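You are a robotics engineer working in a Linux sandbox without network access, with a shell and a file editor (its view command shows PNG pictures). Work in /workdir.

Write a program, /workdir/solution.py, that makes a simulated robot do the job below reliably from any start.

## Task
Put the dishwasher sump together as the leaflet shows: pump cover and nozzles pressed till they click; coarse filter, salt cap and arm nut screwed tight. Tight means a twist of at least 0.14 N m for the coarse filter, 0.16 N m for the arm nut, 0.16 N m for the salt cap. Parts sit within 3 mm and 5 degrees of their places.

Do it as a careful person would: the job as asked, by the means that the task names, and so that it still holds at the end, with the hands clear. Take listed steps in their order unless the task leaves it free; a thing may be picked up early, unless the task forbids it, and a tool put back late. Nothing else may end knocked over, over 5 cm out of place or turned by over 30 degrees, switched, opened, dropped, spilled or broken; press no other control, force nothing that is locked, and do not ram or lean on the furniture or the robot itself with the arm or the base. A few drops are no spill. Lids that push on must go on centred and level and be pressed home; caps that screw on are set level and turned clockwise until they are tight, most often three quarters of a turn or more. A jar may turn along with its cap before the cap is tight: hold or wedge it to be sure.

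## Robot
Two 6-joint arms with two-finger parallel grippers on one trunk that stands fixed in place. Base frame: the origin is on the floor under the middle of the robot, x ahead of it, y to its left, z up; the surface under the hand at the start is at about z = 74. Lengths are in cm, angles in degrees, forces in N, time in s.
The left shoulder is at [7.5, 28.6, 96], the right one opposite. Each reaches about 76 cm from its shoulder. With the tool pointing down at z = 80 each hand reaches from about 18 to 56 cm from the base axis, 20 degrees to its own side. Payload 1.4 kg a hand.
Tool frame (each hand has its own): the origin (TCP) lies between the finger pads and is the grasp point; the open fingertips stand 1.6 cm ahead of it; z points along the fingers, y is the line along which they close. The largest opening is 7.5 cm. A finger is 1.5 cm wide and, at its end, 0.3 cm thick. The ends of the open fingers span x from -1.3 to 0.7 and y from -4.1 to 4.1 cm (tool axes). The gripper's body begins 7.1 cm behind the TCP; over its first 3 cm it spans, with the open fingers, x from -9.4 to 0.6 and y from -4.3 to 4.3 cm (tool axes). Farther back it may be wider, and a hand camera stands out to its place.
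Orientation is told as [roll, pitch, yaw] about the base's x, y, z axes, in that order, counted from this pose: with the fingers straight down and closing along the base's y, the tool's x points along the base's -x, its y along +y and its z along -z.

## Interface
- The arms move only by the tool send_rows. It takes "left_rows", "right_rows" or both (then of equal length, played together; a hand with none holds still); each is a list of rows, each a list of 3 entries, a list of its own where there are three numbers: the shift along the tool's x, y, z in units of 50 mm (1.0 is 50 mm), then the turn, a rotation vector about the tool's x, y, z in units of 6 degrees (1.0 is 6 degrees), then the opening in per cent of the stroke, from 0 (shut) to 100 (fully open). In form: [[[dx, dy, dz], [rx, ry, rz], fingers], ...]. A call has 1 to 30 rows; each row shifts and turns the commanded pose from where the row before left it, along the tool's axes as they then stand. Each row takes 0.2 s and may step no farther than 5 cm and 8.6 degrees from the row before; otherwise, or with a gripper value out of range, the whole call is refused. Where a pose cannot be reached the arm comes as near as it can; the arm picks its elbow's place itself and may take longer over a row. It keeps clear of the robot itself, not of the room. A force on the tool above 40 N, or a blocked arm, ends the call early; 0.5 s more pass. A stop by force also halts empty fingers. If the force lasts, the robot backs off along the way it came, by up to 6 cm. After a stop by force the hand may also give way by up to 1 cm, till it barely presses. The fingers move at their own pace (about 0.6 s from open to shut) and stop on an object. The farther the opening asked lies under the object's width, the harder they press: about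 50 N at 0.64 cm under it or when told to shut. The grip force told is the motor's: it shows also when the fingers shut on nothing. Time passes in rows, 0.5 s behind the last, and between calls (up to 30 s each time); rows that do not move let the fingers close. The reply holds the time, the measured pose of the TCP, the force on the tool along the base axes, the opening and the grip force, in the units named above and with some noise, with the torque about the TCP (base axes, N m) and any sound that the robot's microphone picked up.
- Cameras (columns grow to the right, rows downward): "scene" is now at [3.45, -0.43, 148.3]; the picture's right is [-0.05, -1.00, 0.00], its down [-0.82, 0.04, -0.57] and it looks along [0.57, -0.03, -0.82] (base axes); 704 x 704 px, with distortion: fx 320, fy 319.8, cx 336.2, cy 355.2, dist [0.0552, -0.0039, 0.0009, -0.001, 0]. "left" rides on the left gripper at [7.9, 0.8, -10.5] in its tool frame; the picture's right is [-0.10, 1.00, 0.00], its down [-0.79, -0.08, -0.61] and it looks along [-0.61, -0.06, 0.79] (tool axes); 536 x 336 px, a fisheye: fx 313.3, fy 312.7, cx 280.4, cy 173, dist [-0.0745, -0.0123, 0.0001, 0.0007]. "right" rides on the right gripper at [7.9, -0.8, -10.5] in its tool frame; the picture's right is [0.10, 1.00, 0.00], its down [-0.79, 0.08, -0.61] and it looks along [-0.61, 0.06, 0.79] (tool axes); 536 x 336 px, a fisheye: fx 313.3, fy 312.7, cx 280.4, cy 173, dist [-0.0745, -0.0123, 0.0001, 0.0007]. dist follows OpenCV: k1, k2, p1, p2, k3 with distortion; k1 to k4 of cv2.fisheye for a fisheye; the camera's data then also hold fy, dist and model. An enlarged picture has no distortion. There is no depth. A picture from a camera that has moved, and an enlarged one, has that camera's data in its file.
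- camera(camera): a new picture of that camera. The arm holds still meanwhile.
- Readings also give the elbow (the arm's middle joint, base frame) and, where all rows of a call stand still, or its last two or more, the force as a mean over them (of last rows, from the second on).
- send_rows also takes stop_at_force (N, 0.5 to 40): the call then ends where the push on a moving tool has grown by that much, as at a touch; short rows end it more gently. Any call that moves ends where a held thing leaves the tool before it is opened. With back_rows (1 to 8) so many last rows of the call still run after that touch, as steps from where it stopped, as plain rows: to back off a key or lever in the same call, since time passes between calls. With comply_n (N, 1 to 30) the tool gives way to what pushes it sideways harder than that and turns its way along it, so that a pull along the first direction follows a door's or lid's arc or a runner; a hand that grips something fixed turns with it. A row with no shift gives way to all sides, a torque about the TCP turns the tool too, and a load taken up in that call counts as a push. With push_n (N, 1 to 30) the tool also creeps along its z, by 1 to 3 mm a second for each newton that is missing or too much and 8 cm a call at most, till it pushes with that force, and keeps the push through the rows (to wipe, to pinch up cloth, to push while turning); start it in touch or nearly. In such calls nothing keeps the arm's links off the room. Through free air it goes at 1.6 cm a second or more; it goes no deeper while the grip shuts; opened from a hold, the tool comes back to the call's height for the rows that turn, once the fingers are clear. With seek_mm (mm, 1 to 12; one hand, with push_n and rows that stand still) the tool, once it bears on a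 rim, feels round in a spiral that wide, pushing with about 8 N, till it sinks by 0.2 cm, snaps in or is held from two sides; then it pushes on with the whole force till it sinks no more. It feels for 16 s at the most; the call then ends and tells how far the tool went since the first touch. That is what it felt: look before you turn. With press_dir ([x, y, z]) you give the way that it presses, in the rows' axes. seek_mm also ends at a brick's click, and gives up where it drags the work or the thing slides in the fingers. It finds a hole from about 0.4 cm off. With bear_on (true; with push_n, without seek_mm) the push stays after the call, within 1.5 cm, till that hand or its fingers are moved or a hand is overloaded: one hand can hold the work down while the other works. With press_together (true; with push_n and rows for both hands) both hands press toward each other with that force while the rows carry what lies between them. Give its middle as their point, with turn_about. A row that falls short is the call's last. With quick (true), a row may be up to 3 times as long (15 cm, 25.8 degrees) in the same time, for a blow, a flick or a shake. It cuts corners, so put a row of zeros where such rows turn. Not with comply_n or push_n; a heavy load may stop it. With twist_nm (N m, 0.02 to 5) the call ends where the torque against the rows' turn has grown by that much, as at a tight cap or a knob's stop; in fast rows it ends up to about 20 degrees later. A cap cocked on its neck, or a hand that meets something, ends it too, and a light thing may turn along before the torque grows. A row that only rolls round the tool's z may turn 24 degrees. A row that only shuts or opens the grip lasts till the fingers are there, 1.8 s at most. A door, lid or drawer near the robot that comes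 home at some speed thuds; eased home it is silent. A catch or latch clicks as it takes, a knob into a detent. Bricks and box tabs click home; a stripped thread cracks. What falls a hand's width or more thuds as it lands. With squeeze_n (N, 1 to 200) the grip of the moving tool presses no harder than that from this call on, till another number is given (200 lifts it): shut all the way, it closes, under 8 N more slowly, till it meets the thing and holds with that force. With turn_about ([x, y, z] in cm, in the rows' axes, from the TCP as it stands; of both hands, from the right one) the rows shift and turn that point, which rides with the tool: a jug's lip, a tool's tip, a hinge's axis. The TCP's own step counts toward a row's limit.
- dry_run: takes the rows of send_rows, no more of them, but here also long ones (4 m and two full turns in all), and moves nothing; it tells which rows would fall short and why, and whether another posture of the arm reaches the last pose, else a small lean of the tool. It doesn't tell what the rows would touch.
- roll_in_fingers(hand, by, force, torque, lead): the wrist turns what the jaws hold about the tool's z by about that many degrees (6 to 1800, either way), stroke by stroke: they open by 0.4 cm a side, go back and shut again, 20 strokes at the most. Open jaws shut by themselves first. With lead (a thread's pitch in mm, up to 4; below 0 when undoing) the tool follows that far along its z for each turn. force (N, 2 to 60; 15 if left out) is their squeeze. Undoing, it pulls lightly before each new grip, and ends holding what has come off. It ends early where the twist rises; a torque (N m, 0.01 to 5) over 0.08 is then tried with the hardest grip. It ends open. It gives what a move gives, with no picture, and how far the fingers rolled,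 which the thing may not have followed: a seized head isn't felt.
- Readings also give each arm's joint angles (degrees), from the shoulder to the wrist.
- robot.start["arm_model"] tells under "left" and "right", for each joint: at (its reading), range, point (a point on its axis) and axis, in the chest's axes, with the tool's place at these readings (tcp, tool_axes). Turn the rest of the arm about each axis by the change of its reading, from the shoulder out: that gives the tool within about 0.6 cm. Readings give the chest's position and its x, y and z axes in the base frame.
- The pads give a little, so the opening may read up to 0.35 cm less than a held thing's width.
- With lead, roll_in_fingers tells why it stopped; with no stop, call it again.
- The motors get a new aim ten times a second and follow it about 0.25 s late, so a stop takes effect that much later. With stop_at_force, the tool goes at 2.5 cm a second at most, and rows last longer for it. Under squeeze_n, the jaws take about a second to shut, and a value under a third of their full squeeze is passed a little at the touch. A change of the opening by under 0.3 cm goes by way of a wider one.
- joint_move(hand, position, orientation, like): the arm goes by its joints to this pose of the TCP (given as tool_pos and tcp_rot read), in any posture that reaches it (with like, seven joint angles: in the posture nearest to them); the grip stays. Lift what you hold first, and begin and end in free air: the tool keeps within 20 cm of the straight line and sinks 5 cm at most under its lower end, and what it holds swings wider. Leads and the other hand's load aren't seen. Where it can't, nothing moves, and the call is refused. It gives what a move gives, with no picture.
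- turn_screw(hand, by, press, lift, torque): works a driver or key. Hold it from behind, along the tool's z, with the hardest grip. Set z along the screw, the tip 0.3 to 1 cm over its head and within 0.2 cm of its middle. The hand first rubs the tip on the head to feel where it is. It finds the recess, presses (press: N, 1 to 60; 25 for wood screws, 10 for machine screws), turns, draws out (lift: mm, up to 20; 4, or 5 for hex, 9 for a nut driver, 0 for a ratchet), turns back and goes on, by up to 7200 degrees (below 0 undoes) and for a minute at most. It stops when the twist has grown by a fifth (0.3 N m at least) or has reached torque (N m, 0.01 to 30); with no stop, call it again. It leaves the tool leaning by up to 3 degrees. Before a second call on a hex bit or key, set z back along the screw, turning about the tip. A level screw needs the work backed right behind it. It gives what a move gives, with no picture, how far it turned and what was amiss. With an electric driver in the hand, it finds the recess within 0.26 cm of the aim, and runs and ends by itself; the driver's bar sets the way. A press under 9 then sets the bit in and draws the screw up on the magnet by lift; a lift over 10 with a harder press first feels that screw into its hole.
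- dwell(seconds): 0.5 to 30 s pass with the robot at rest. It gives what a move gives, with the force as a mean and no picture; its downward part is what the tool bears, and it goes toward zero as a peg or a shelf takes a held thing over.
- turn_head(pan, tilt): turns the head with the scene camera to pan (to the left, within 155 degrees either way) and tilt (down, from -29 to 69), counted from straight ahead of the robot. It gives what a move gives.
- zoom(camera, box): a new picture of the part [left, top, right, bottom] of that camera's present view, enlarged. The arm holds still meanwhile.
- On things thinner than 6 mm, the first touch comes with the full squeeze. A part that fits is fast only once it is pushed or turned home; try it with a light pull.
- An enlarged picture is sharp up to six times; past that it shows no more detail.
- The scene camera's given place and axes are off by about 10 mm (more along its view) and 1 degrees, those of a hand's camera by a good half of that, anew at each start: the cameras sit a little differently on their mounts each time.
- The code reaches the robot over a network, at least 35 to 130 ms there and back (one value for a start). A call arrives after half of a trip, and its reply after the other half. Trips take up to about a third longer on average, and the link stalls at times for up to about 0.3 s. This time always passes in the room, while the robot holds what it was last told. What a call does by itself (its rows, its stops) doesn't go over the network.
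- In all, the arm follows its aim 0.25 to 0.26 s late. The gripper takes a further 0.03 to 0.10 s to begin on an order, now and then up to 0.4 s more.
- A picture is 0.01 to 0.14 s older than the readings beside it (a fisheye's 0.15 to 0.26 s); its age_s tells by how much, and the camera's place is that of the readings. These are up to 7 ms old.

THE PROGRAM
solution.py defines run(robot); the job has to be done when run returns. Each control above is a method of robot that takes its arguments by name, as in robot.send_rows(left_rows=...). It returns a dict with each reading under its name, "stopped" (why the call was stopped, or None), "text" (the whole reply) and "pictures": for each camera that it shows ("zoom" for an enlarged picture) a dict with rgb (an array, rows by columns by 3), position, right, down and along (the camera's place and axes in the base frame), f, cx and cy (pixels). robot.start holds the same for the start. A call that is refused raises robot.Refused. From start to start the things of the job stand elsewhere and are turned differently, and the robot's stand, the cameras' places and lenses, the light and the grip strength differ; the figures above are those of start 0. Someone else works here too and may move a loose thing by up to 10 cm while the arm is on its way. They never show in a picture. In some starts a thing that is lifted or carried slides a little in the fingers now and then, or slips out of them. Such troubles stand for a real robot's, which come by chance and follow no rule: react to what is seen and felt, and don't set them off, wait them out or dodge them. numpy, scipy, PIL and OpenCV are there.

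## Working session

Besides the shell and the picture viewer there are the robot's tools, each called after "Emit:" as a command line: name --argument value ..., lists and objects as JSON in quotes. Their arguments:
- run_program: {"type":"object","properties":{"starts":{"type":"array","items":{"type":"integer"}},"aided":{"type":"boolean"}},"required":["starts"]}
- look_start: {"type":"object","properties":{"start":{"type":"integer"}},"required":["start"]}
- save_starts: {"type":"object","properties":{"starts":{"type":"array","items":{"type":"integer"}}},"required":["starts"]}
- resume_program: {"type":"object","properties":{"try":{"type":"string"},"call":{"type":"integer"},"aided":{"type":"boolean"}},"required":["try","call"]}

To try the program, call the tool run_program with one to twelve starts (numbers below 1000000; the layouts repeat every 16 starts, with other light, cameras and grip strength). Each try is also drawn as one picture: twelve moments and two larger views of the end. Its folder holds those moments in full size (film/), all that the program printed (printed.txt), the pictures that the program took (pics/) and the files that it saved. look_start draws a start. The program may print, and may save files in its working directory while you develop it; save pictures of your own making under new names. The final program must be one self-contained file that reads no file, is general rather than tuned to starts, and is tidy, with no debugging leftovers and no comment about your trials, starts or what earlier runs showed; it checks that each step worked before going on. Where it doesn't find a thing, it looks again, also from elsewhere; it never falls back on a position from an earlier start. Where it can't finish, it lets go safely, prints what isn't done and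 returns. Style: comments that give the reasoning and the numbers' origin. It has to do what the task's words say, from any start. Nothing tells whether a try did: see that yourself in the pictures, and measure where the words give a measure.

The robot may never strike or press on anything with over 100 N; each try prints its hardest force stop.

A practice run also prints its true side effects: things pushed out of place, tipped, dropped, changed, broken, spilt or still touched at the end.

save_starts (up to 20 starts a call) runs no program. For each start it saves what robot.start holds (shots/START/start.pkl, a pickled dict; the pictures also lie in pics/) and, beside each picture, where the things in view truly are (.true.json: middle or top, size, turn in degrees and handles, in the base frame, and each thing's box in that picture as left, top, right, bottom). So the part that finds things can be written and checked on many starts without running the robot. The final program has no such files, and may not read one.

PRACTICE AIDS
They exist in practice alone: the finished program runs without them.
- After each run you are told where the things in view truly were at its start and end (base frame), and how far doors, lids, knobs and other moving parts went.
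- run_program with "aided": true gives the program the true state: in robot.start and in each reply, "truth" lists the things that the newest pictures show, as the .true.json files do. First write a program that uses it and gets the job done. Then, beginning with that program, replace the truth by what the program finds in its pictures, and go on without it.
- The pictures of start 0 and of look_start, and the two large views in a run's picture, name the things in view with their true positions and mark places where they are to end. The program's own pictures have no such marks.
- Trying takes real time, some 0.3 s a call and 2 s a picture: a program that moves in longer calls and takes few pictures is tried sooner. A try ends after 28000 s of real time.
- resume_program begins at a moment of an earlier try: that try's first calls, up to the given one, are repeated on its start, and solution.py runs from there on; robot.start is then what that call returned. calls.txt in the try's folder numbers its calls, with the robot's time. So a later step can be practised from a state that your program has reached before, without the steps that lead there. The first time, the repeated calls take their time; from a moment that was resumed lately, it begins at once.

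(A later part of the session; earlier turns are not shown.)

Emit:
run_program --starts '[3]' --aided true

```text
start 3: the program ran to its end; ended at 1 s after 10 calls; force stops 0; side effects: none; picture: runs/002_start3/film.png
truly, at the start (base frame, cm): pump impeller middle [38.3, -30.4, 76.3], turned -84.0 degrees; valve ball middle [39.8, -45.5, 76.0], turned 6.0 degrees; flat sieve middle [38.2, 20.3, 76.0], turned -104.0 degrees; fine filter middle [60.7, 15.3, 77.0], turned -93.0 degrees; thrust ring middle [38.8, -35.8, 75.7], turned -84.0 degrees; nozzle arm middle [64.8, -34.7, 75.0], turned -86.0 degrees; pump cover middle [73.0, 21.4, 75.5], turned -105.0 degrees; coarse filter middle [56.6, 23.4, 77.6], turned -72.0 degrees; arm nut middle [39.3, -40.9, 76.0], turned -84.0 degrees; yellow nozzle middle [32.8, -40.7, 75.6], turned -84.0 degrees; green nozzle middle [31.8, -30.7, 75.6], turned -84.0 degrees; green nozzle middle [33.3, -45.7, 75.6], turned -84.0 degrees; yellow nozzle middle [32.3, -35.7, 75.6], turned -84.0 degrees; salt cap middle [66.6, -51.8, 74.9], turned -72.0 degrees; sieve rest middle [38.5, 21.5, 74.7], turned -104.0 degrees; peg board middle [36.5, -37.8, 74.9], turned -84.0 degrees
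truly, at the end (base frame, cm): pump impeller middle [38.3, -30.4, 76.3], turned -84.0 degrees; valve ball middle [39.8, -45.5, 76.0], turned 6.0 degrees; flat sieve middle [38.2, 20.3, 76.0], turned -104.0 degrees; fine filter middle [60.7, 15.3, 77.0], turned -93.0 degrees; thrust ring middle [38.8, -35.8, 75.7], turned -84.0 degrees; nozzle arm middle [64.8, -34.7, 75.0], turned -86.0 degrees; pump cover middle [73.0, 21.4, 75.5], turned -105.0 degrees; coarse filter middle [56.6, 23.4, 77.6], turned -72.0 degrees; arm nut middle [39.3, -40.9, 76.0], turned -84.0 degrees; yellow nozzle middle [32.8, -40.7, 75.6], turned -84.0 degrees; green nozzle middle [31.8, -30.7, 75.6], turned -84.0 degrees; green nozzle middle [33.3, -45.7, 75.6], turned -84.0 degrees; yellow nozzle middle [32.3, -35.7, 75.6], turned -84.0 degrees; salt cap middle [66.6, -51.8, 74.9], turned -72.0 degrees; sieve rest middle [38.5, 21.5, 74.7], turned -104.0 degrees; peg board middle [36.5, -37.8, 74.9], turned -84.0 degrees
ght': array([-0.1346, -0.9909,  0.    ]), 'down': array([-0.7689,  0.1045, -0.6307]), 'along': array([ 0.625 , -0.0849, -0.776 ]), 'f': 1934.7, 'cx': -268.2, 'cy': 388.7, 'age_s': 0.051, 'rgb': (704, 704, 3)}
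7.05 times; it has an f, cx and cy of its own
dict_keys(['stopped', 'text', '7.05 times; it has an f, cx and cy of its own', 'truth', 'pictures'])
[{'name': 'pump impeller', 'centre': [38.3, -30.4, 76.3], 'size': [3.6, 3.6, 2.0], 'yaw': -84.0, 'tilt': 0, 'foot_top_z': [75.3, 77.3]}, {'name': 'valve ball', 'centre': [39.8, -45.5, 76.0], 'size': [1.8, 1.8, 1.8], 'yaw': 6.0, 'tilt': 0, 'foot_top_z': [75.1, 76.9]}, {'name': 'flat sieve', 'centre': [38.2, 20.3, 76.0], 'size': [20.2, 13.2, 1.2], 'yaw': -104.0, 'tilt': 0, 'foot_top_z': [75.4, 76.6]}, {'name': 'fine filter', 'centre': [60.7, 15.3, 77.0], 'size': [5.7, 5.6, 6.0], 'yaw': -93.0, 'tilt': 0, 'foot_top_z': [74.0, 80.0]}, {'name': 'thrust ring', 'centre': [38.8, -35.8, 75.7], 'size': [2.6, 2.5, 0.8], 'yaw': -84.0, 'tilt': 0, 'foot_top_z': [75.3, 76.1]}, {'name': 'nozzle arm', 'centre': [64.8, -34.7, 75.0], 'size': [20.4, 3.2, 2.0], 'yaw': -86.0, 'tilt': 0, 'foot_top_z': [74.0, 76.0]}, {'name': 'pump cover', 'centre': [73.0, 21.4, 75.5], 'size': [5.8, 5.8, 3.1], 'yaw': -105.0, 'tilt': 0, 'foot_top_z': [74.0, 77.1]}, {'name': 'coarse filter', 'centre': [56.6, 23.4, 77.6], 'size': [4.8, 4.8, 7.3], 'yaw': -72.0, 'tilt': 0, 'foot_top_z': [74.0, 81.3]}, {'name': 'arm nut', 'centre': [39.3, -40.9, 76.0], 'size': [3.0, 3.0, 1.5], 'yaw': -84.0, 'tilt': 0, 'foot_top_z': [75.3, 76.8]}, {'name': 'yellow nozzle', 'centre': [32.8, -40.7, 75.6], 'size': [1.5, 1.5, 2.0], 'yaw': -84.0, 'tilt': 0, 'foot_top_z': [74.6, 76.6]}, {'name': 'green nozzle', 'centre': [31.8, -30.7, 75.6], 'size': [1.5, 1.5, 2.0], 'yaw': -84.0, 'tilt': 0, 'foot_top_z': [74.6, 76.6]}, {'name': 'green nozzle', 'centre': [33.3, -45.7, 75.6], 'size': [1.5, 1.5, 2.0], 'yaw': -84.0, 'tilt': 0, 'foot_top_z': [74.6, 76.6]}, {'name': 'yellow nozzle', 'centre': [32.3, -35.7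, 75.6], 'size': [1.5, 1.5, 2.0], 'yaw': -84.0, 'tilt': 0, 'foot_top_z': [74.6, 76.6]}, {'name': 'salt cap', 'centre': [66.6, -51.8, 74.9], 'size': [4.9, 4.9, 1.8], 'yaw': -72.0, 'tilt': 0, 'foot_top_z': [74.0, 75.8]}, {'name': 'sieve rest', 'centre': [38.5, 21.5, 74.7], 'size': [11.5, 10.0, 1.4], 'yaw': -104.0, 'tilt': 0, 'foot_top_z': [74.0, 75.4]}, {'name': 'peg board', 'centre': [36.5, -37.8, 74.9], 'size': [21.0, 12.4, 1.9], 'yaw': -84.0, 'tilt': 0, 'foot_top_z': [74.0, 75.9]}]
```

Emit:
look_start --start 15

```text
time_s: 0.0
left_tool_pos: [30.66, 30.0, 101.45]
left_tcp_rot: [0.3, -0.2, -0.5]
left_ft_force: [-0.1, 0.3, -0.4]
left_ft_torque: [-0.03, 0.05, -0.02]
left_gripper_width: 7.5
left_finger_force: 0.0
left_joint angles: [0.2, 4.3, 0.0, 92.2, 83.3, 90.3, -0.2]
left_elbow: [10.0, 30.0, 122.29]
right_tool_pos: [21.43, -51.21, 101.54]
right_tcp_rot: [-0.8, 0.0, -0.1]
right_ft_force: [0.3, 0.0, 0.5]
right_ft_torque: [-0.02, -0.01, -0.01]
right_gripper_width: 7.5
right_finger_force: 0.0
right_joint angles: [-46.6, 3.8, 0.0, 92.6, 83.0, 90.5, -46.5]
right_elbow: [8.59, -32.7, 122.31]
chest position: [-0.01, 0.0, 96.01]
chest axes: [[1.0, 0.0, 0.0], [0.0, 1.0, 0.0], [0.0, 0.0, 1.0]]
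head pan, tilt: [-3.9, 57.6]
pictures: runs/003_start15/pics/000_scene.png, runs/003_start15/pics/000_right.png, runs/003_start15/pics/000_left.png
```

```bash
cd /workdir; ls -R runs/002_start3; cat runs/002_start3/calls.txt; head -c 1500 runs/002_start3/printed.txt
```

```text
runs/002_start3:
calls.txt
film
film.png
pics
printed.txt
solution.py
z_arm.png
z_l1.png
z_l2.png
z_l3.png
z_l4.png
z_leaf.png
z_left.png
z_peg.png
z_sieve.png
z_sump.png

runs/002_start3/film:
00_0s.png
01_0s.png
02_0s.png
03_0s.png
04_0s.png
05_0s.png
06_1s.png
07_1s.png
08_1s.png
09_1s.png
10_1s.png
11_1s.png

runs/002_start3/pics:
000_left.json
000_left.png
000_right.json
000_right.png
000_scene.json
000_scene.png
001_zoom.json
001_zoom.png
002_zoom.json
002_zoom.png
003_zoom.json
003_zoom.png
004_zoom.json
004_zoom.png
005_zoom.json
005_zoom.png
006_zoom.json
006_zoom.png
007_zoom.json
007_zoom.png
008_zoom.json
008_zoom.png
009_zoom.json
009_zoom.png
010_zoom.json
010_zoom.png
1 0.1 s zoom
2 0.2 s zoom
3 0.3 s zoom
4 0.4 s zoom
5 0.5 s zoom
6 0.6 s zoom
7 0.7 s zoom
8 0.8 s zoom
9 1.0 s zoom
10 1.1 s zoom
leaf {'position': array([  3.89,  -1.15, 148.92]), 'right': array([-0.1346, -0.9909,  0.    ]), 'down': array([-0.7689,  0.1045, -0.6307]), 'along': array([ 0.625 , -0.0849, -0.776 ]), 'f': 1385.4, 'cx': 332.7, 'cy': 577.7, 'age_s': 0.025, 'rgb': (704, 704, 3)}
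l1 {'position': array([  3.89,  -1.15, 148.92]), 'right': array([-0.1346, -0.9909,  0.    ]), 'down': array([-0.7689,  0.1045, -0.6307]), 'along': array([ 0.625 , -0.0849, -0.776 ]), 'f': 2769.1, 'cx': 615.1, 'cy': 1056.7, 'age_s': 0.049, 'rgb': (704, 704, 3)}
l2 {'position': array([  3.89,  -1.15, 148.92]), 'right': array([-0.1346, -0.9909,  0.    ]), 'down': array([-0.7689,  0.1045, -0.6307]), 'along': array([ 0.625 , -0.0849, -0.776 ]), 'f': 2769.1, 'cx': -18.3, 'cy': 1056.7, 'age_s': 0.026, 'rgb': (704, 704, 3)}
l3 {'position': array([  3.89,  -1.15, 148.92]), 'right': array([-0.1346, -0.9909,  0.    ]), 'down': array([-0.7689,  0.1045, -0.6307]), 'along': array([ 0.625 , -0.0849, -0.776 ]), 'f': 2766.1, 'cx': 614.8, 'cy': 726.1, 'age_s': 0.026, 'rgb': (704, 704, 3)}
l4 {'position': array([  3.89,  -1.15, 148.92]), 'right': array([-0.1346, -0.9909,  0.    ]), 'down': array([-0.7689,  0.1045, -0.6307]), 'along': array([ 0.625 , -0.0849, -0.776 ]), 'f': 2766.1, 'cx': -17.9, 'cy': 726.1, 'age_s': 0.023, 'rgb': (704, 704, 3)}
sump {'position': array([  3.89,  -1.15, 148.92]), 'right': array([-0.1346, -0.9909,  0.    ]), 'down': array([-0.7689,  0.1045, -0.6307]), 'along': array([ 0.625 , -0.0849, -0.776 ]), 'f': 1614.6
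```

View /workdir/runs/002_start3/film.png

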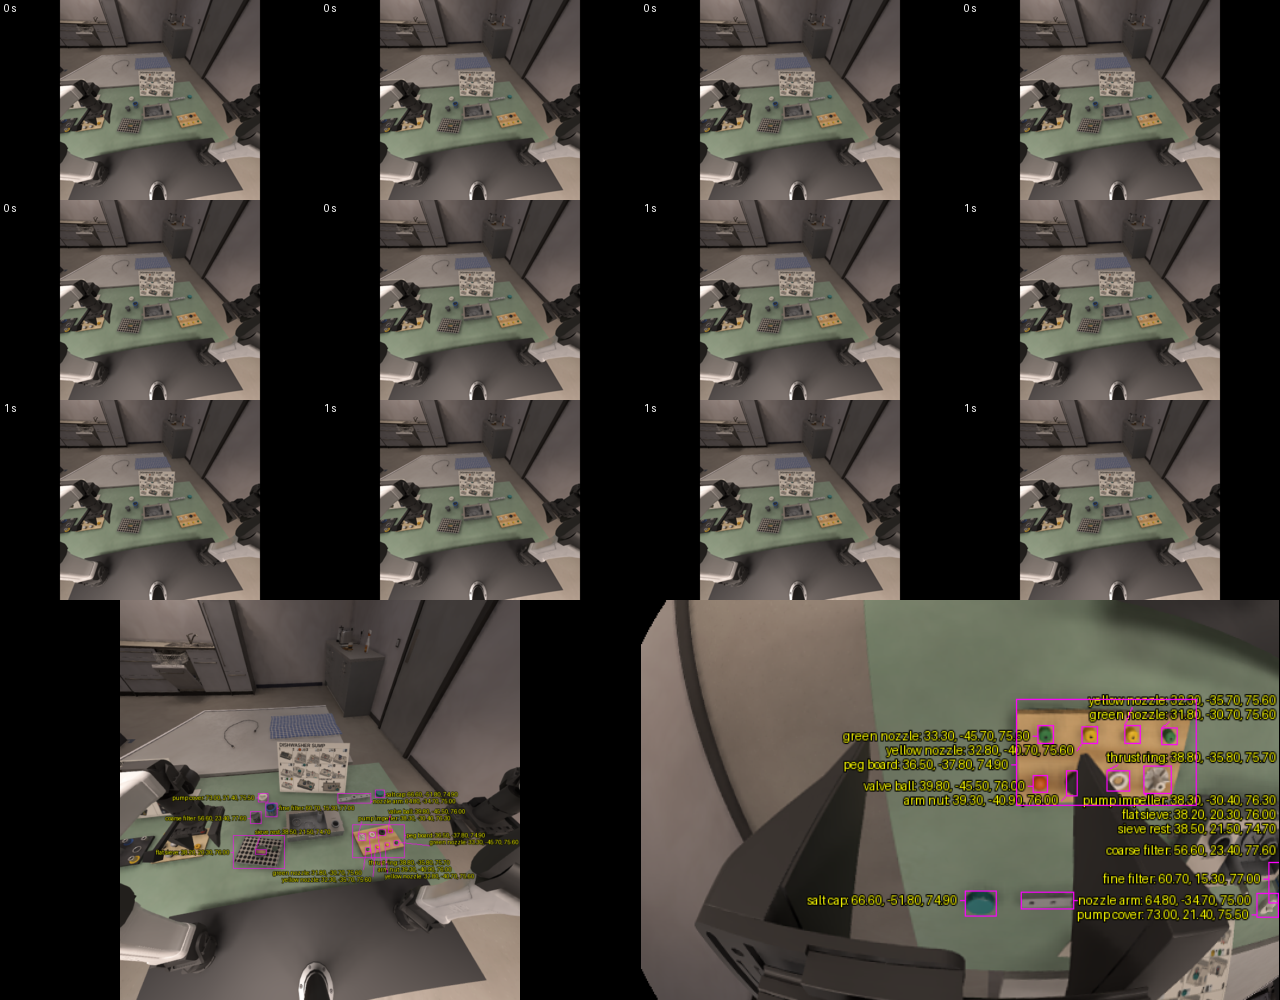

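View /workdir/runs/002_start3/z_leaf.png

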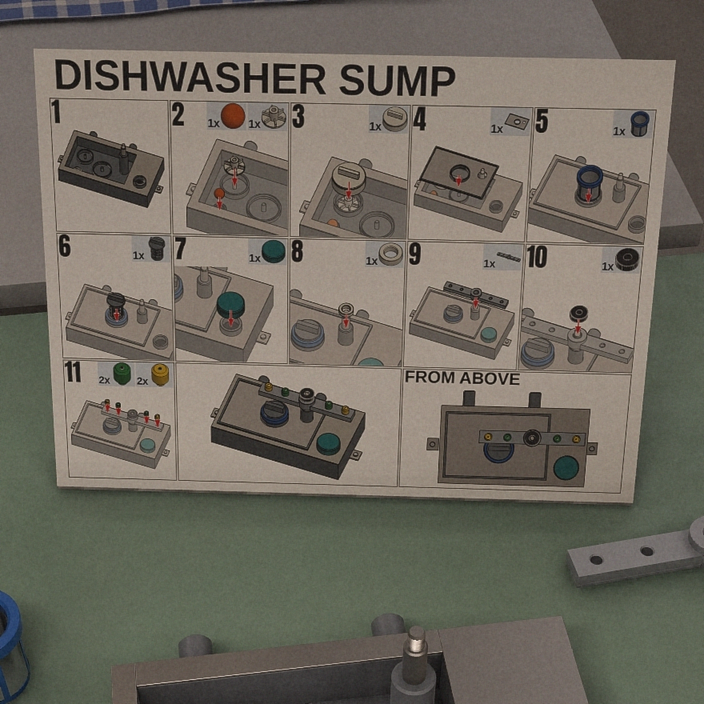

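```bash
cd /workdir; cat > mont.py <<'E'
import cv2,sys,numpy as np
def mont(files,out,cols,scale=1.0,label=True):
    ims=[cv2.imread(f) if isinstance(f,str) else f for f in files]
    ims=[cv2.resize(i,None,fx=scale,fy=scale,interpolation=cv2.INTER_AREA if scale<1 else cv2.INTER_CUBIC) for i in ims]
    h=max(i.shape[0] for i in ims);w=max(i.shape[1] for i in ims)
    rows=(len(ims)+cols-1)//cols
    M=np.zeros((rows*h,cols*w,3),np.uint8)
    for k,i in enumerate(ims):
        if label and isinstance(files[k],str): cv2.putText(i,files[k].split('/')[-1][:-4],(3,14),0,0.5,(0,255,255),1)
        M[k//cols*h:k//cols*h+i.shape[0],k%cols*w:k%cols*w+i.shape[1]]=i
    cv2.imwrite(out,M)
if __name__=='__main__':
    mont(sys.argv[4:],sys.argv[1],int(sys.argv[2]),float(sys.argv[3]))
E
R=runs/002_start3; python3 mont.py tmp/a.png 2 1 $R/z_l[1-4].png;  python3 mont.py tmp/b.png 2 1 $R/z_{sump,left,sieve,peg}.png
```

```text
(no output)
```

View /workdir/tmp/a.png

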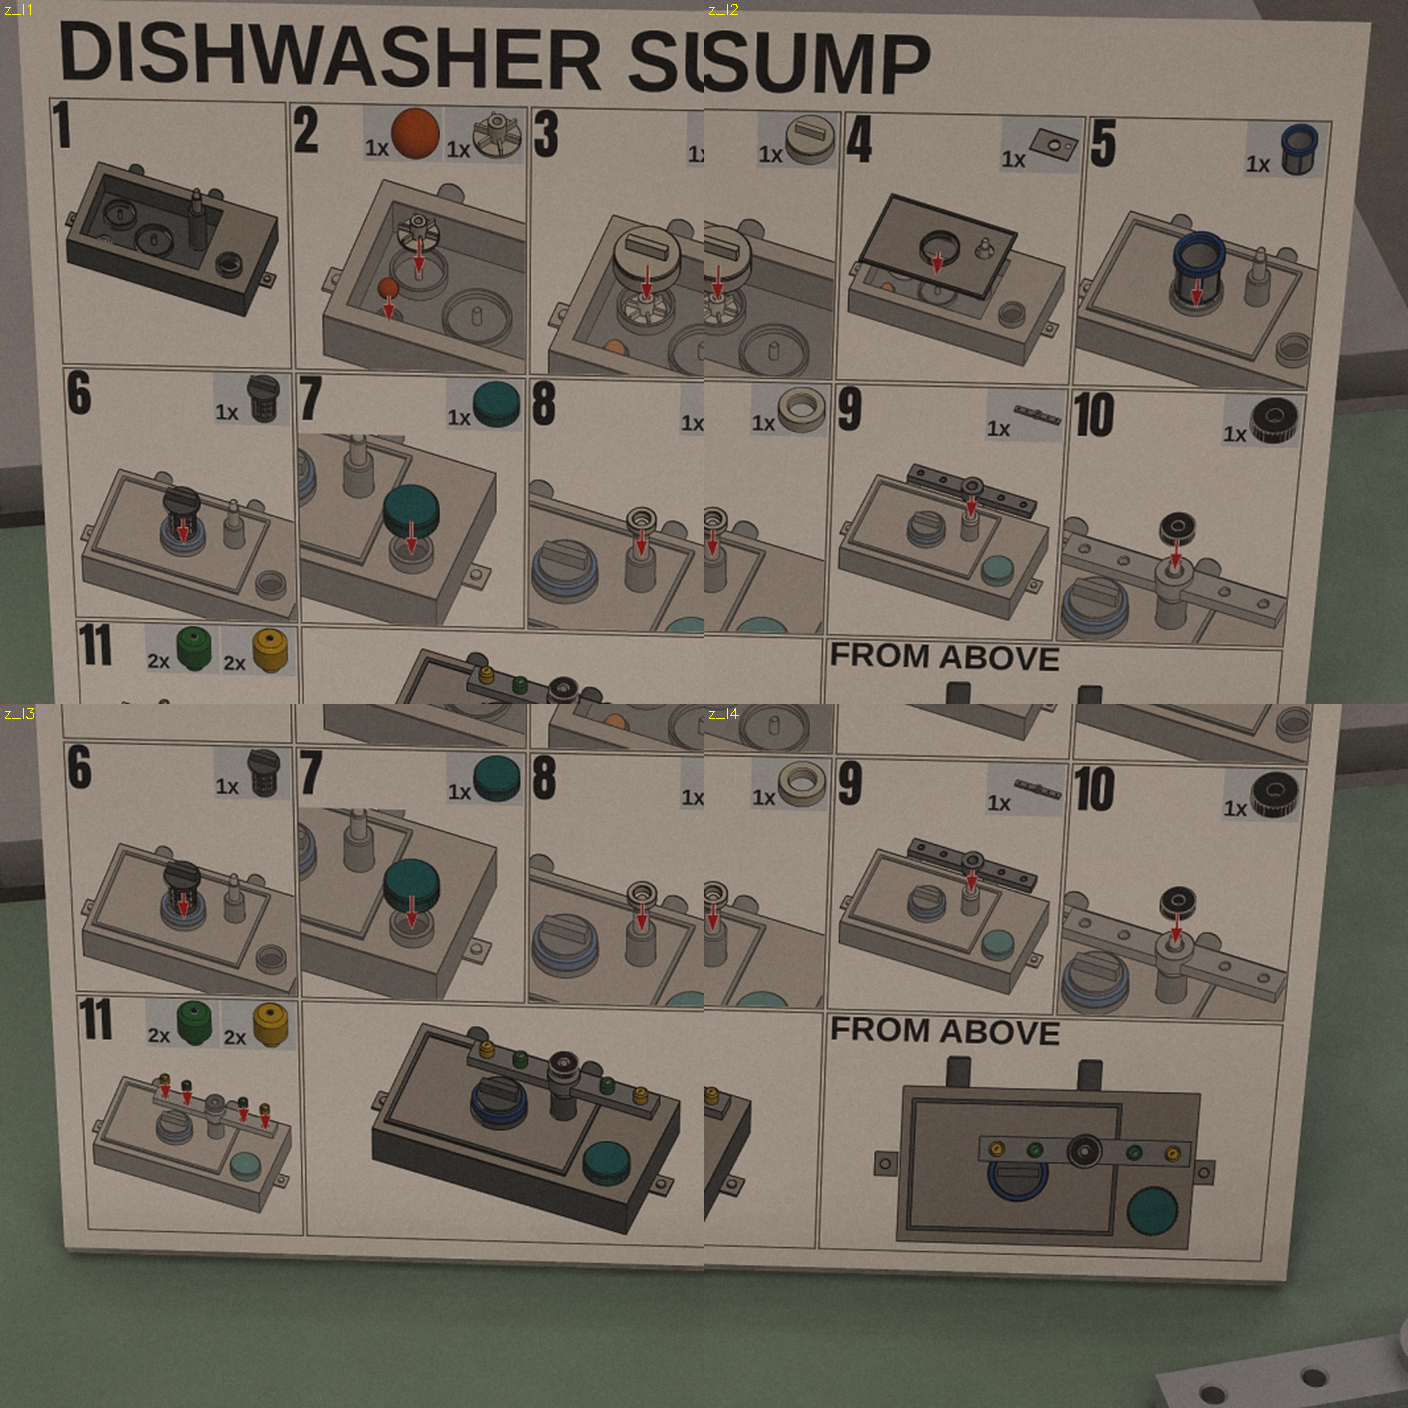

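View /workdir/tmp/b.png

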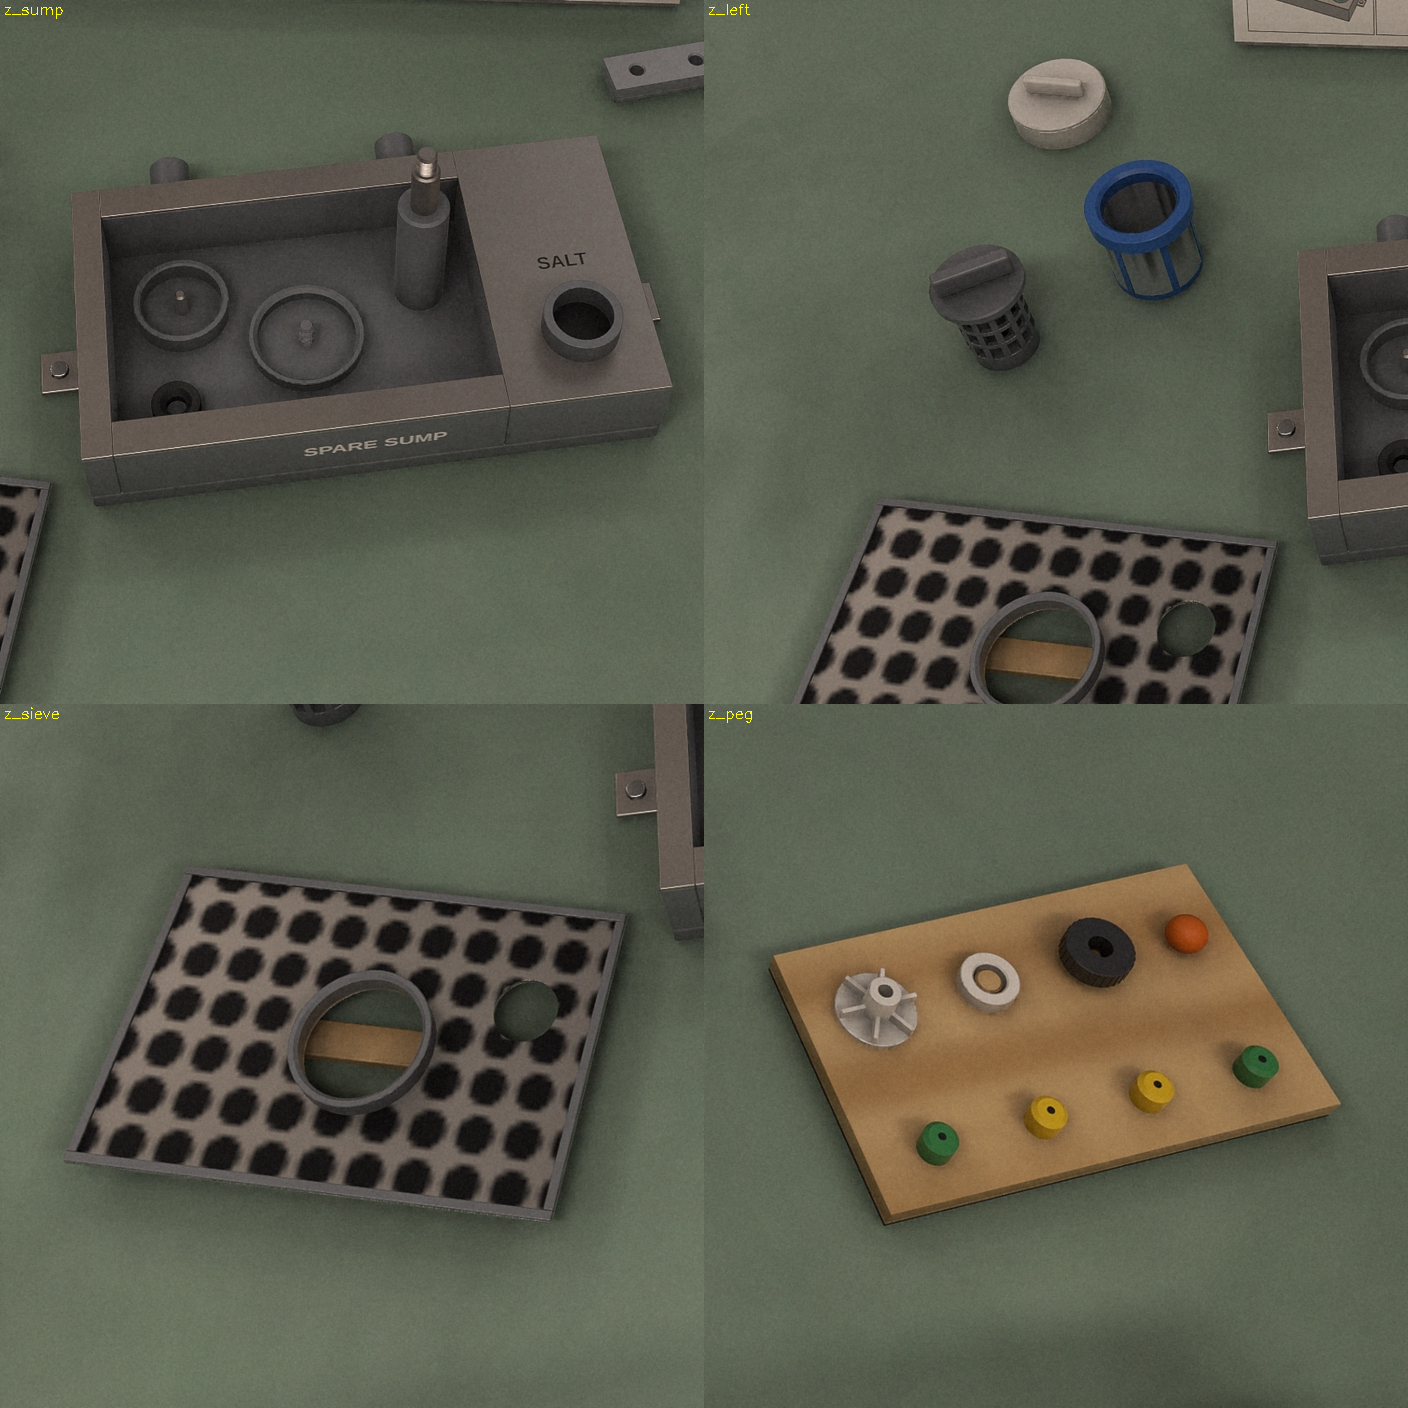

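```bash
cd /workdir; cat > solution.py <<'E'
import cv2, numpy as np, time, os, sys
from scipy.spatial.transform import Rotation as Rot
R0=np.diag([-1.,1,-1])
def rot(rpy): return Rot.from_euler('xyz',rpy,degrees=True).as_matrix()@R0
def run(robot):
    print(os.getcwd(), sys.version, os.cpu_count())
    last=[robot.start]
    def pose(h): return np.array(last[0][h+'_tool_pos']),rot(last[0][h+'_tcp_rot'])
    def go(h,p,rpy,g=100,**k):
        p0,Ra=pose(h); Rb=rot(rpy); rv=Rot.from_matrix(Ra.T@Rb).as_rotvec()
        n=int(max(np.linalg.norm(p-p0)/2.5,np.degrees(np.linalg.norm(rv))/6,1))+1
        rows=[];R=Ra
        for i in range(n):
            rows.append([list(R.T@(p-p0)/n/5),list(np.degrees(rv)/n/6),g]); R=R@Rot.from_rotvec(rv/n).as_matrix()
        t=time.time()
        r=robot.send_rows(**{h+'_rows':rows},**k); last[0]=r
        print('go',p,rpy,'->',r[h+'_tool_pos'],r[h+'_tcp_rot'],r[h+'_ft_force'],r[h+'_joint angles'],r['stopped'],list(r['pictures']),n,r['time_s'],round(time.time()-t,2))
        return r
    def pic(h):
        t=time.time(); r=robot.camera(camera=h); print('pic',time.time()-t, r['text'][:300]); return r
    def zoom(h,b):
        t=time.time(); r=robot.zoom(camera=h,box=b); print('zoom',time.time()-t, r['text'],{a:(v if a!='rgb' else v.shape) for a,v in r['pictures']['zoom'].items()}); return r
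    r=go('right',np.array([42,-12,95.]),[0,-15,20]); print(r['text'])
    for i in range(2):
        r=robot.send_rows(right_rows=[[[0,0,0],[0,0,0],100]]); print(r['right_tool_pos'],r['right_tcp_rot'],r['right_ft_force'])
    pic('right'); zoom('right',[0,0,536,336]); zoom('right',[112,0,448,336]); zoom('right',[200,90,360,250])
    r=go('right',np.array([48,-3,86.]),[0,-20,30])
    pic('right'); zoom('right',[0,0,536,336]); zoom('right',[112,0,448,336]); zoom('right',[200,90,360,250])
    for ax in range(3):
      for s in [1]*6+[-1]*6:
        d=[0,0,0]; d[ax]=-s*0.02
        r=robot.send_rows(right_rows=[[d,[0,0,0],100]]); print(ax,s,r['right_tool_pos'],r['right_tcp_rot'],r['right_ft_force'],r['right_joint angles'],r['time_s'])
    last[0]=r
    pic('scene')
    r=go('left',np.array([42,15,92.]),[0,-15,-60])
    pic('left'); zoom('left',[0,0,536,336])
    print(robot.dry_run(right_rows=[[[-4,0,0],[0,0,0],100]])['text'])
    r=robot.send_rows(right_rows=[[[0,0,0],[0,0,0],0]]); print(r['text'])
    pic('right'); zoom('right',[112,0,448,336]);
E
```

```text
(no output)
```

Emit:
run_program --starts '[3]'

```text
start 3: the program ran to its end; ended at 41 s after 56 calls; force stops 0; side effects: none; picture: runs/004_start3/film.png
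truly, at the start (base frame, cm): pump impeller middle [38.3, -30.4, 76.3], turned -84.0 degrees; valve ball middle [39.8, -45.5, 76.0], turned 6.0 degrees; flat sieve middle [38.2, 20.3, 76.0], turned -104.0 degrees; fine filter middle [60.7, 15.3, 77.0], turned -93.0 degrees; thrust ring middle [38.8, -35.8, 75.7], turned -84.0 degrees; nozzle arm middle [64.8, -34.7, 75.0], turned -86.0 degrees; pump cover middle [73.0, 21.4, 75.5], turned -105.0 degrees; coarse filter middle [56.6, 23.4, 77.6], turned -72.0 degrees; arm nut middle [39.3, -40.9, 76.0], turned -84.0 degrees; yellow nozzle middle [32.8, -40.7, 75.6], turned -84.0 degrees; green nozzle middle [31.8, -30.7, 75.6], turned -84.0 degrees; green nozzle middle [33.3, -45.7, 75.6], turned -84.0 degrees; yellow nozzle middle [32.3, -35.7, 75.6], turned -84.0 degrees; salt cap middle [66.6, -51.8, 74.9], turned -72.0 degrees; sieve rest middle [38.5, 21.5, 74.7], turned -104.0 degrees; peg board middle [36.5, -37.8, 74.9], turned -84.0 degrees
truly, at the end (base frame, cm): pump impeller middle [38.3, -30.4, 76.3], turned -84.0 degrees; flat sieve middle [38.2, 20.3, 76.0], turned -104.0 degrees; fine filter middle [60.7, 15.3, 77.0], turned -93.0 degrees; nozzle arm middle [64.8, -34.7, 75.0], turned -86.0 degrees; pump cover middle [73.0, 21.4, 75.5], turned -105.0 degrees; coarse filter middle [56.6, 23.4, 77.6], turned -72.0 degrees; green nozzle middle [31.8, -30.7, 75.6], turned -84.0 degrees; sieve rest middle [38.5, 21.5, 74.7], turned -104.0 degrees; sump leaflet middle [82.9, -11.5, 87.3], turned -100.0 degrees; brass thumb nut middle [44.5, 49.5, 75.7], turned -90.0 degrees; peg board middle [36.5, -37.8, 74.9], turned -84.0 degrees; marker ball middle [42.0, 55.0, 76.5], turned -90.0 degrees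; marker ball middle [47.0, 55.0, 76.5], turned -90.0 degrees; marker board middle [47.5, 57.0, 74.8], turned -90.0 degrees
6, 47.0, 91.2, 2.3] 32.6
2 -1 [48.14, -2.99, 85.96] [-0.3, -19.9, 30.3] [0.5, -0.4, 0.1] [32.8, 46.5, 0.0, 66.7, 47.0, 91.2, 2.4] 33.4
2 -1 [48.15, -3.0, 85.95] [-0.3, -19.9, 30.3] [0.5, -0.9, -0.1] [32.8, 46.5, 0.0, 66.7, 47.0, 91.2, 2.4] 34.1
2 -1 [48.17, -2.98, 85.95] [-0.3, -19.9, 30.3] [0.1, -1.0, -0.3] [32.8, 46.5, 0.0, 66.7, 46.9, 91.2, 2.4] 34.9
2 -1 [48.16, -2.97, 85.95] [-0.3, -19.9, 30.3] [-0.1, -0.6, -0.3] [32.8, 46.5, 0.0, 66.6, 47.0, 91.2, 2.4] 35.7
2 -1 [48.27, -2.98, 85.99] [-0.3, -20.1, 30.2] [-0.5, -0.1, 0.1] [32.8, 46.5, 0.0, 66.6, 46.8, 91.2, 2.4] 36.5
pic 1.1420862674713135 taken
go [42. 15. 92.] [0, -15, -60] -> [41.94, 15.3, 91.97] [0.1, -14.9, -59.4] [-5.4, 2.7, -2.2] [22.3, 23.0, 0.0, 89.5, 55.4, 81.1, -36.2] None [] 11 39.5 1.35
pic 1.0994579792022705 taken
zoom 0.8650450706481934 0.40 times; it has an f, cx and cy of its own {'position': array([ 37.44,  24.6 , 100.14]), 'right': array([0.9045, 0.4256, 0.0278]), 'down': array([ 0.239 , -0.5598,  0.7934]), 'along': array([ 0.3532, -0.711 , -0.6081]), 'f': 125.0, 'cx': 267.8, 'cy': 267.8, 'age_s': 0.255, 'rgb': (536, 536, 3)}
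right hand would fall short: row 1 (row 1: the arm can't take that pose from this posture; short by 14.7 cm and 0.0 degrees; no clear posture reaches the last pose from here)
time_s: 40.9
left_tool_pos: [42.02, 15.23, 92.05]
left_tcp_rot: [0.1, -15.0, -59.5]
left_ft_force: [-1.2, 0.7, -0.3]
left_mean force: [-1.85, 0.81, -0.48]
left_ft_torque: [0.0, 0.02, 0.02]
left_gripper_width: 7.49
left_finger_force: 0.1
left_joint angles: [22.3, 23.2, 0.0, 89.2, 55.5, 81.1, -36.2]
left_elbow: [17.51, 25.29, 120.31]
right_tool_pos: [48.31, -2.96, 85.98]
right_tcp_rot: [-0.3, -20.2, 30.2]
right_ft_force: [-0.4, -1.1, -0.1]
right_mean force: [-0.83, -0.54, 0.27]
right_ft_torque: [-0.01, 0.03, 0.01]
right_gripper_width: 0.0
right_finger_force: 41.1
right_joint angles: [32.8, 46.5, 0.0, 66.6, 46.7, 91.1, 2.4]
right_elbow: [23.79, -18.49, 114.19]
right joints allow a turn about the tool's z of: [120.0, -120.0]
chest position: [0.0, 0.02, 95.99]
chest axes: [[1.0, 0.0, 0.0], [0.0, 1.0, 0.0], [0.0, 0.0, 1.0]]
head pan, tilt: [-7.7, 50.9]
pic 0.9336955547332764 taken
zoom 1.0227608680725098 1.16 times; it has an f, cx and cy of its own {'position': array([39.09, -9.15, 93.07]), 'right': array([-0.5791,  0.8144, -0.0368]), 'down': array([0.4149, 0.3333, 0.8466]), 'along': array([ 0.7017,  0.475 , -0.5309]), 'f': 362.9, 'cx': 268.7, 'cy': 278.9, 'age_s': 0.232, 'rgb': (536, 536, 3)}
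```

```bash
cd /workdir; R=$(ls -d runs/* | tail -1); echo $R; cat $R/printed.txt; ls $R/pics
```

```text
runs/004_start3
/workdir/runs/004_start3 3.13.15 (main, Aug  5 2026, 12:25:43) [GCC 15.3.0] 2
go [ 42. -12.  95.] [0, -15, 20] -> [41.68, -12.13, 95.13] [0.2, -14.8, 20.0] [-6.1, -3.9, -2.4] [26.5, 24.1, 0.0, 81.0, 60.1, 91.5, 6.3] None [] 18 4.2 1.81
time_s: 4.2
left_tool_pos: [30.75, 30.0, 101.46]
left_tcp_rot: [-0.4, -0.5, 0.0]
left_ft_force: [-0.2, -0.1, -0.1]
left_ft_torque: [0.02, 0.0, 0.0]
left_gripper_width: 7.49
left_finger_force: 0.1
left_joint angles: [-0.2, 4.2, 0.0, 92.2, 83.1, 89.6, -0.3]
left_elbow: [9.9, 30.0, 122.32]
right_tool_pos: [41.68, -12.13, 95.13]
right_tcp_rot: [0.2, -14.8, 20.0]
right_ft_force: [-6.1, -3.9, -2.4]
right_ft_torque: [0.03, -0.05, 0.03]
right_gripper_width: 7.49
right_finger_force: 0.1
right_joint angles: [26.5, 24.1, 0.0, 81.0, 60.1, 91.5, 6.3]
right_elbow: [17.4, -24.3, 120.1]
right joints allow a turn about the tool's z of: [110.0, -130.0]
chest position: [0.0, 0.02, 95.99]
chest axes: [[1.0, 0.0, 0.0], [0.0, 1.0, 0.0], [0.0, 0.0, 1.0]]
head pan, tilt: [-7.7, 50.9]
[41.75, -12.09, 95.19] [0.2, -15.0, 20.0] [-2.1, -1.0, -1.1]
[41.75, -12.08, 95.19] [0.2, -15.0, 20.1] [-2.0, -1.9, -1.2]
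pic 2.4303836822509766 taken
zoom 0.8710536956787109 0.40 times; it has an f, cx and cy of its own {'position': array([ 32.28, -16.38, 103.24]), 'right': array([-0.4314,  0.902 , -0.0203]), 'down': array([0.5392, 0.2758, 0.7958]), 'along': array([ 0.7233,  0.3324, -0.6052]), 'f': 125.0, 'cx': 267.8, 'cy': 267.8, 'age_s': 0.228, 'rgb': (536, 536, 3)}
zoom 1.5306081771850586 1.16 times; it has an f, cx and cy of its own {'position': array([ 32.28, -16.38, 103.25]), 'right': array([-0.4314,  0.902 , -0.0203]), 'down': array([0.5392, 0.2758, 0.7958]), 'along': array([ 0.7233,  0.3324, -0.6052]), 'f': 362.9, 'cx': 268.7, 'cy': 278.9, 'age_s': 0.231, 'rgb': (536, 536, 3)}
zoom 0.7895951271057129 3.16 times; it has an f, cx and cy of its own {'position': array([ 32.28, -16.38, 103.25]), 'right': array([-0.4314,  0.902 , -0.0203]), 'down': array([0.5392, 0.2758, 0.7958]), 'along': array([ 0.7233,  0.3324, -0.6052]), 'f': 989.9, 'cx': 269.1, 'cy': 278.4, 'age_s': 0.232, 'rgb': (536, 536, 3)}
go [48. -3. 86.] [0, -20, 30] -> [48.21, -3.07, 85.91] [-0.2, -20.0, 29.7] [-3.0, -2.1, -0.4] [32.7, 46.5, 0.0, 66.8, 46.8, 91.2, 2.8] None [] 6 8.2 1.15
pic 1.5908381938934326 taken
zoom 0.89597487449646 0.40 times; it has an f, cx and cy of its own {'position': array([38.99, -9.13, 93.07]), 'right': array([-0.572 ,  0.8195, -0.0351]), 'down': array([0.4214, 0.3303, 0.8446]), 'along': array([ 0.7037,  0.4683, -0.5343]), 'f': 125.0, 'cx': 267.8, 'cy': 267.8, 'age_s': 0.235, 'rgb': (536, 536, 3)}
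zoom 1.016800880432129 1.16 times; it has an f, cx and cy of its own {'position': array([38.99, -9.13, 93.07]), 'right': array([-0.572 ,  0.8195, -0.0347]), 'down': array([0.4216, 0.33  , 0.8447]), 'along': array([ 0.7036,  0.4685, -0.5343]), 'f': 362.9, 'cx': 268.7, 'cy': 278.9, 'age_s': 0.225, 'rgb': (536, 536, 3)}
zoom 0.7262623310089111 3.16 times; it has an f, cx and cy of its own {'position': array([38.99, -9.13, 93.07]), 'right': array([-0.572 ,  0.8195, -0.0345]), 'down': array([0.4217, 0.3299, 0.8447]), 'along': array([ 0.7036,  0.4686, -0.5343]), 'f': 989.9, 'cx': 269.1, 'cy': 278.4, 'age_s': 0.228, 'rgb': (536, 536, 3)}
0 1 [48.4, -2.95, 85.95] [-0.1, -20.2, 29.7] [-2.2, -2.0, 0.4] [32.7, 46.8, 0.0, 66.2, 46.8, 91.2, 2.8] 9.2
0 1 [48.6, -2.83, 86.07] [-0.1, -20.4, 29.6] [-5.4, -4.4, -0.5] [32.7, 47.1, 0.0, 65.4, 47.1, 91.2, 2.8] 10.0
0 1 [48.72, -2.72, 86.18] [-0.1, -20.6, 29.7] [2.5, 0.4, 0.0] [32.7, 47.3, 0.0, 64.8, 47.3, 91.2, 2.8] 10.8
0 1 [48.69, -2.69, 86.16] [-0.1, -20.5, 29.7] [-1.5, -1.7, 0.5] [32.7, 47.4, 0.0, 64.8, 47.3, 91.2, 2.8] 11.5
0 1 [48.74, -2.63, 86.17] [-0.1, -20.5, 29.7] [-1.9, -1.8, -1.2] [32.8, 47.6, 0.0, 64.3, 47.6, 91.2, 2.8] 12.3
0 1 [48.92, -2.56, 86.26] [-0.1, -20.6, 29.8] [-3.3, -2.0, -0.8] [32.7, 48.0, 0.0, 63.4, 48.1, 91.2, 2.8] 13.1
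0 -1 [48.92, -2.57, 86.3] [-0.1, -20.6, 29.8] [2.8, 1.7, 0.4] [32.7, 47.9, 0.0, 63.5, 48.0, 91.2, 2.8] 13.9
0 -1 [48.77, -2.64, 86.06] [-0.1, -20.3, 29.8] [1.0, 0.0, 0.8] [32.7, 47.9, 0.0, 64.0, 47.8, 91.2, 2.8] 14.6
0 -1 [48.63, -2.75, 85.81] [-0.2, -20.0, 29.8] [1.8, 1.1, -0.4] [32.7, 47.8, 0.0, 64.6, 47.5, 91.2, 2.7] 15.4
0 -1 [48.52, -2.81, 85.66] [-0.2, -19.9, 29.9] [1.4, 1.4, -0.3] [32.7, 47.7, 0.0, 65.2, 47.2, 91.2, 2.7] 16.2
0 -1 [48.37, -2.88, 85.71] [-0.2, -19.9, 29.9] [3.2, 2.1, 0.7] [32.8, 47.3, 0.0, 65.8, 47.0, 91.2, 2.7] 17.0
0 -1 [48.32, -2.96, 85.62] [-0.2, -19.8, 29.9] [3.2, 2.0, 0.0] [32.7, 47.2, 0.0, 66.3, 46.8, 91.2, 2.7] 17.7
1 1 [48.34, -3.03, 85.59] [-0.2, -19.8, 29.9] [2.4, 1.5, 0.1] [32.7, 47.2, 0.0, 66.3, 46.8, 91.2, 2.6] 18.5
1 1 [48.33, -3.07, 85.54] [-0.2, -19.7, 29.9] [1.8, 1.1, 1.2] [32.6, 47.2, 0.0, 66.4, 46.8, 91.2, 2.6] 19.3
1 1 [48.37, -3.12, 85.54] [-0.3, -19.7, 30.0] [1.7, 1.1, -0.1] [32.6, 47.2, 0.0, 66.4, 46.8, 91.1, 2.4] 20.1
1 1 [48.37, -3.16, 85.56] [-0.3, -19.8, 30.0] [4.1, 2.8, -0.3] [32.5, 47.0, 0.0, 66.6, 46.6, 91.1, 2.4] 20.9
1 1 [48.39, -3.17, 85.55] [-0.3, -19.8, 30.0] [1.0, 0.1, -0.7] [32.5, 47.1, 0.0, 66.6, 46.6, 91.1, 2.3] 21.6
1 1 [48.45, -3.32, 85.52] [-0.4, -19.8, 30.1] [0.7, 1.2, -0.3] [32.3, 47.1, 0.0, 66.6, 46.6, 91.1, 2.1] 22.4
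1 -1 [48.44, -3.31, 85.53] [-0.4, -19.8, 30.1] [2.6, 1.5, -1.2] [32.3, 47.0, 0.0, 66.7, 46.5, 91.1, 2.1] 23.2
1 -1 [48.42, -3.27, 85.52] [-0.4, -19.8, 30.1] [1.3, 0.7, -0.9] [32.4, 47.0, 0.0, 66.7, 46.5, 91.1, 2.1] 23.9
1 -1 [48.38, -3.19, 85.55] [-0.4, -19.8, 30.2] [0.7, 0.1, -0.4] [32.5, 47.0, 0.0, 66.7, 46.5, 91.2, 2.2] 24.7
1 -1 [48.35, -3.14, 85.56] [-0.4, -19.8, 30.3] [1.1, 0.3, -0.1] [32.6, 47.0, 0.0, 66.7, 46.5, 91.2, 2.2] 25.5
1 -1 [48.33, -3.08, 85.56] [-0.4, -19.8, 30.3] [0.7, 0.1, 0.4] [32.7, 47.0, 0.0, 66.7, 46.5, 91.2, 2.2] 26.3
1 -1 [48.23, -2.95, 85.54] [-0.3, -19.8, 30.3] [1.2, 0.1, -0.2] [32.8, 47.0, 0.0, 66.7, 46.5, 91.2, 2.4] 27.1
2 1 [48.23, -2.94, 85.55] [-0.3, -19.8, 30.3] [1.1, -0.4, 0.5] [32.8, 47.0, 0.0, 66.7, 46.5, 91.2, 2.4] 27.8
2 1 [48.25, -2.96, 85.63] [-0.3, -19.9, 30.3] [0.2, 0.5, -0.7] [32.8, 46.9, 0.0, 66.7, 46.6, 91.2, 2.4] 28.6
2 1 [48.23, -2.98, 85.63] [-0.3, -19.8, 30.3] [1.0, 0.2, -1.2] [32.8, 46.9, 0.0, 66.7, 46.6, 91.2, 2.4] 29.5
2 1 [48.2, -2.98, 85.73] [-0.3, -19.8, 30.3] [1.2, 0.6, -1.7] [32.8, 46.8, 0.0, 66.7, 46.8, 91.2, 2.4] 30.3
2 1 [48.18, -3.01, 85.82] [-0.3, -19.8, 30.3] [0.2, 0.0, -1.2] [32.8, 46.7, 0.0, 66.7, 46.9, 91.2, 2.4] 31.0
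2 1 [48.15, -3.03, 85.97] [-0.3, -19.9, 30.3] [4.6, 3.2, -0.2] [32.8, 46.5, 0.0, 66.7, 47.0, 91.2, 2.4] 31.8
2 -1 [48.17, -3.04, 85.94] [-0.3, -19.8, 30.3] [-1.4, -0.9, -0.1] [32.8, 46.5, 0.0, 66.6, 47.0, 91.2, 2.3] 32.6
2 -1 [48.14, -2.99, 85.96] [-0.3, -19.9, 30.3] [0.5, -0.4, 0.1] [32.8, 46.5, 0.0, 66.7, 47.0, 91.2, 2.4] 33.4
2 -1 [48.15, -3.0, 85.95] [-0.3, -19.9, 30.3] [0.5, -0.9, -0.1] [32.8, 46.5, 0.0, 66.7, 47.0, 91.2, 2.4] 34.1
2 -1 [48.17, -2.98, 85.95] [-0.3, -19.9, 30.3] [0.1, -1.0, -0.3] [32.8, 46.5, 0.0, 66.7, 46.9, 91.2, 2.4] 34.9
2 -1 [48.16, -2.97, 85.95] [-0.3, -19.9, 30.3] [-0.1, -0.6, -0.3] [32.8, 46.5, 0.0, 66.6, 47.0, 91.2, 2.4] 35.7
2 -1 [48.27, -2.98, 85.99] [-0.3, -20.1, 30.2] [-0.5, -0.1, 0.1] [32.8, 46.5, 0.0, 66.6, 46.8, 91.2, 2.4] 36.5
pic 1.1420862674713135 taken
go [42. 15. 92.] [0, -15, -60] -> [41.94, 15.3, 91.97] [0.1, -14.9, -59.4] [-5.4, 2.7, -2.2] [22.3, 23.0, 0.0, 89.5, 55.4, 81.1, -36.2] None [] 11 39.5 1.35
pic 1.0994579792022705 taken
zoom 0.8650450706481934 0.40 times; it has an f, cx and cy of its own {'position': array([ 37.44,  24.6 , 100.14]), 'right': array([0.9045, 0.4256, 0.0278]), 'down': array([ 0.239 , -0.5598,  0.7934]), 'along': array([ 0.3532, -0.711 , -0.6081]), 'f': 125.0, 'cx': 267.8, 'cy': 267.8, 'age_s': 0.255, 'rgb': (536, 536, 3)}
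right hand would fall short: row 1 (row 1: the arm can't take that pose from this posture; short by 14.7 cm and 0.0 degrees; no clear posture reaches the last pose from here)
time_s: 40.9
left_tool_pos: [42.02, 15.23, 92.05]
left_tcp_rot: [0.1, -15.0, -59.5]
left_ft_force: [-1.2, 0.7, -0.3]
left_mean force: [-1.85, 0.81, -0.48]
left_ft_torque: [0.0, 0.02, 0.02]
left_gripper_width: 7.49
left_finger_force: 0.1
left_joint angles: [22.3, 23.2, 0.0, 89.2, 55.5, 81.1, -36.2]
left_elbow: [17.51, 25.29, 120.31]
right_tool_pos: [48.31, -2.96, 85.98]
right_tcp_rot: [-0.3, -20.2, 30.2]
right_ft_force: [-0.4, -1.1, -0.1]
right_mean force: [-0.83, -0.54, 0.27]
right_ft_torque: [-0.01, 0.03, 0.01]
right_gripper_width: 0.0
right_finger_force: 41.1
right_joint angles: [32.8, 46.5, 0.0, 66.6, 46.7, 91.1, 2.4]
right_elbow: [23.79, -18.49, 114.19]
right joints allow a turn about the tool's z of: [120.0, -120.0]
chest position: [0.0, 0.02, 95.99]
chest axes: [[1.0, 0.0, 0.0], [0.0, 1.0, 0.0], [0.0, 0.0, 1.0]]
head pan, tilt: [-7.7, 50.9]
pic 0.9336955547332764 taken
zoom 1.0227608680725098 1.16 times; it has an f, cx and cy of its own {'position': array([39.09, -9.15, 93.07]), 'right': array([-0.5791,  0.8144, -0.0368]), 'down': array([0.4149, 0.3333, 0.8466]), 'along': array([ 0.7017,  0.475 , -0.5309]), 'f': 362.9, 'cx': 268.7, 'cy': 278.9, 'age_s': 0.232, 'rgb': (536, 536, 3)}
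000_left.json
000_left.png
000_right.json
000_right.png
000_scene.json
000_scene.png
005_right.json
005_right.png
006_zoom.json
006_zoom.png
007_zoom.json
007_zoom.png
008_zoom.json
008_zoom.png
010_right.json
010_right.png
011_zoom.json
011_zoom.png
012_zoom.json
012_zoom.png
013_zoom.json
013_zoom.png
055_scene.json
055_scene.png
057_left.json
057_left.png
058_zoom.json
058_zoom.png
061_right.json
061_right.png
062_zoom.json
062_zoom.png
```

```bash
cd /workdir; R=runs/004_start3/pics; python3 mont.py tmp/a.png 3 1 $R/{006,007,008,011,012,013,062}_zoom.png $R/010_right.png $R/061_right.png
```

```text
(no output)
```

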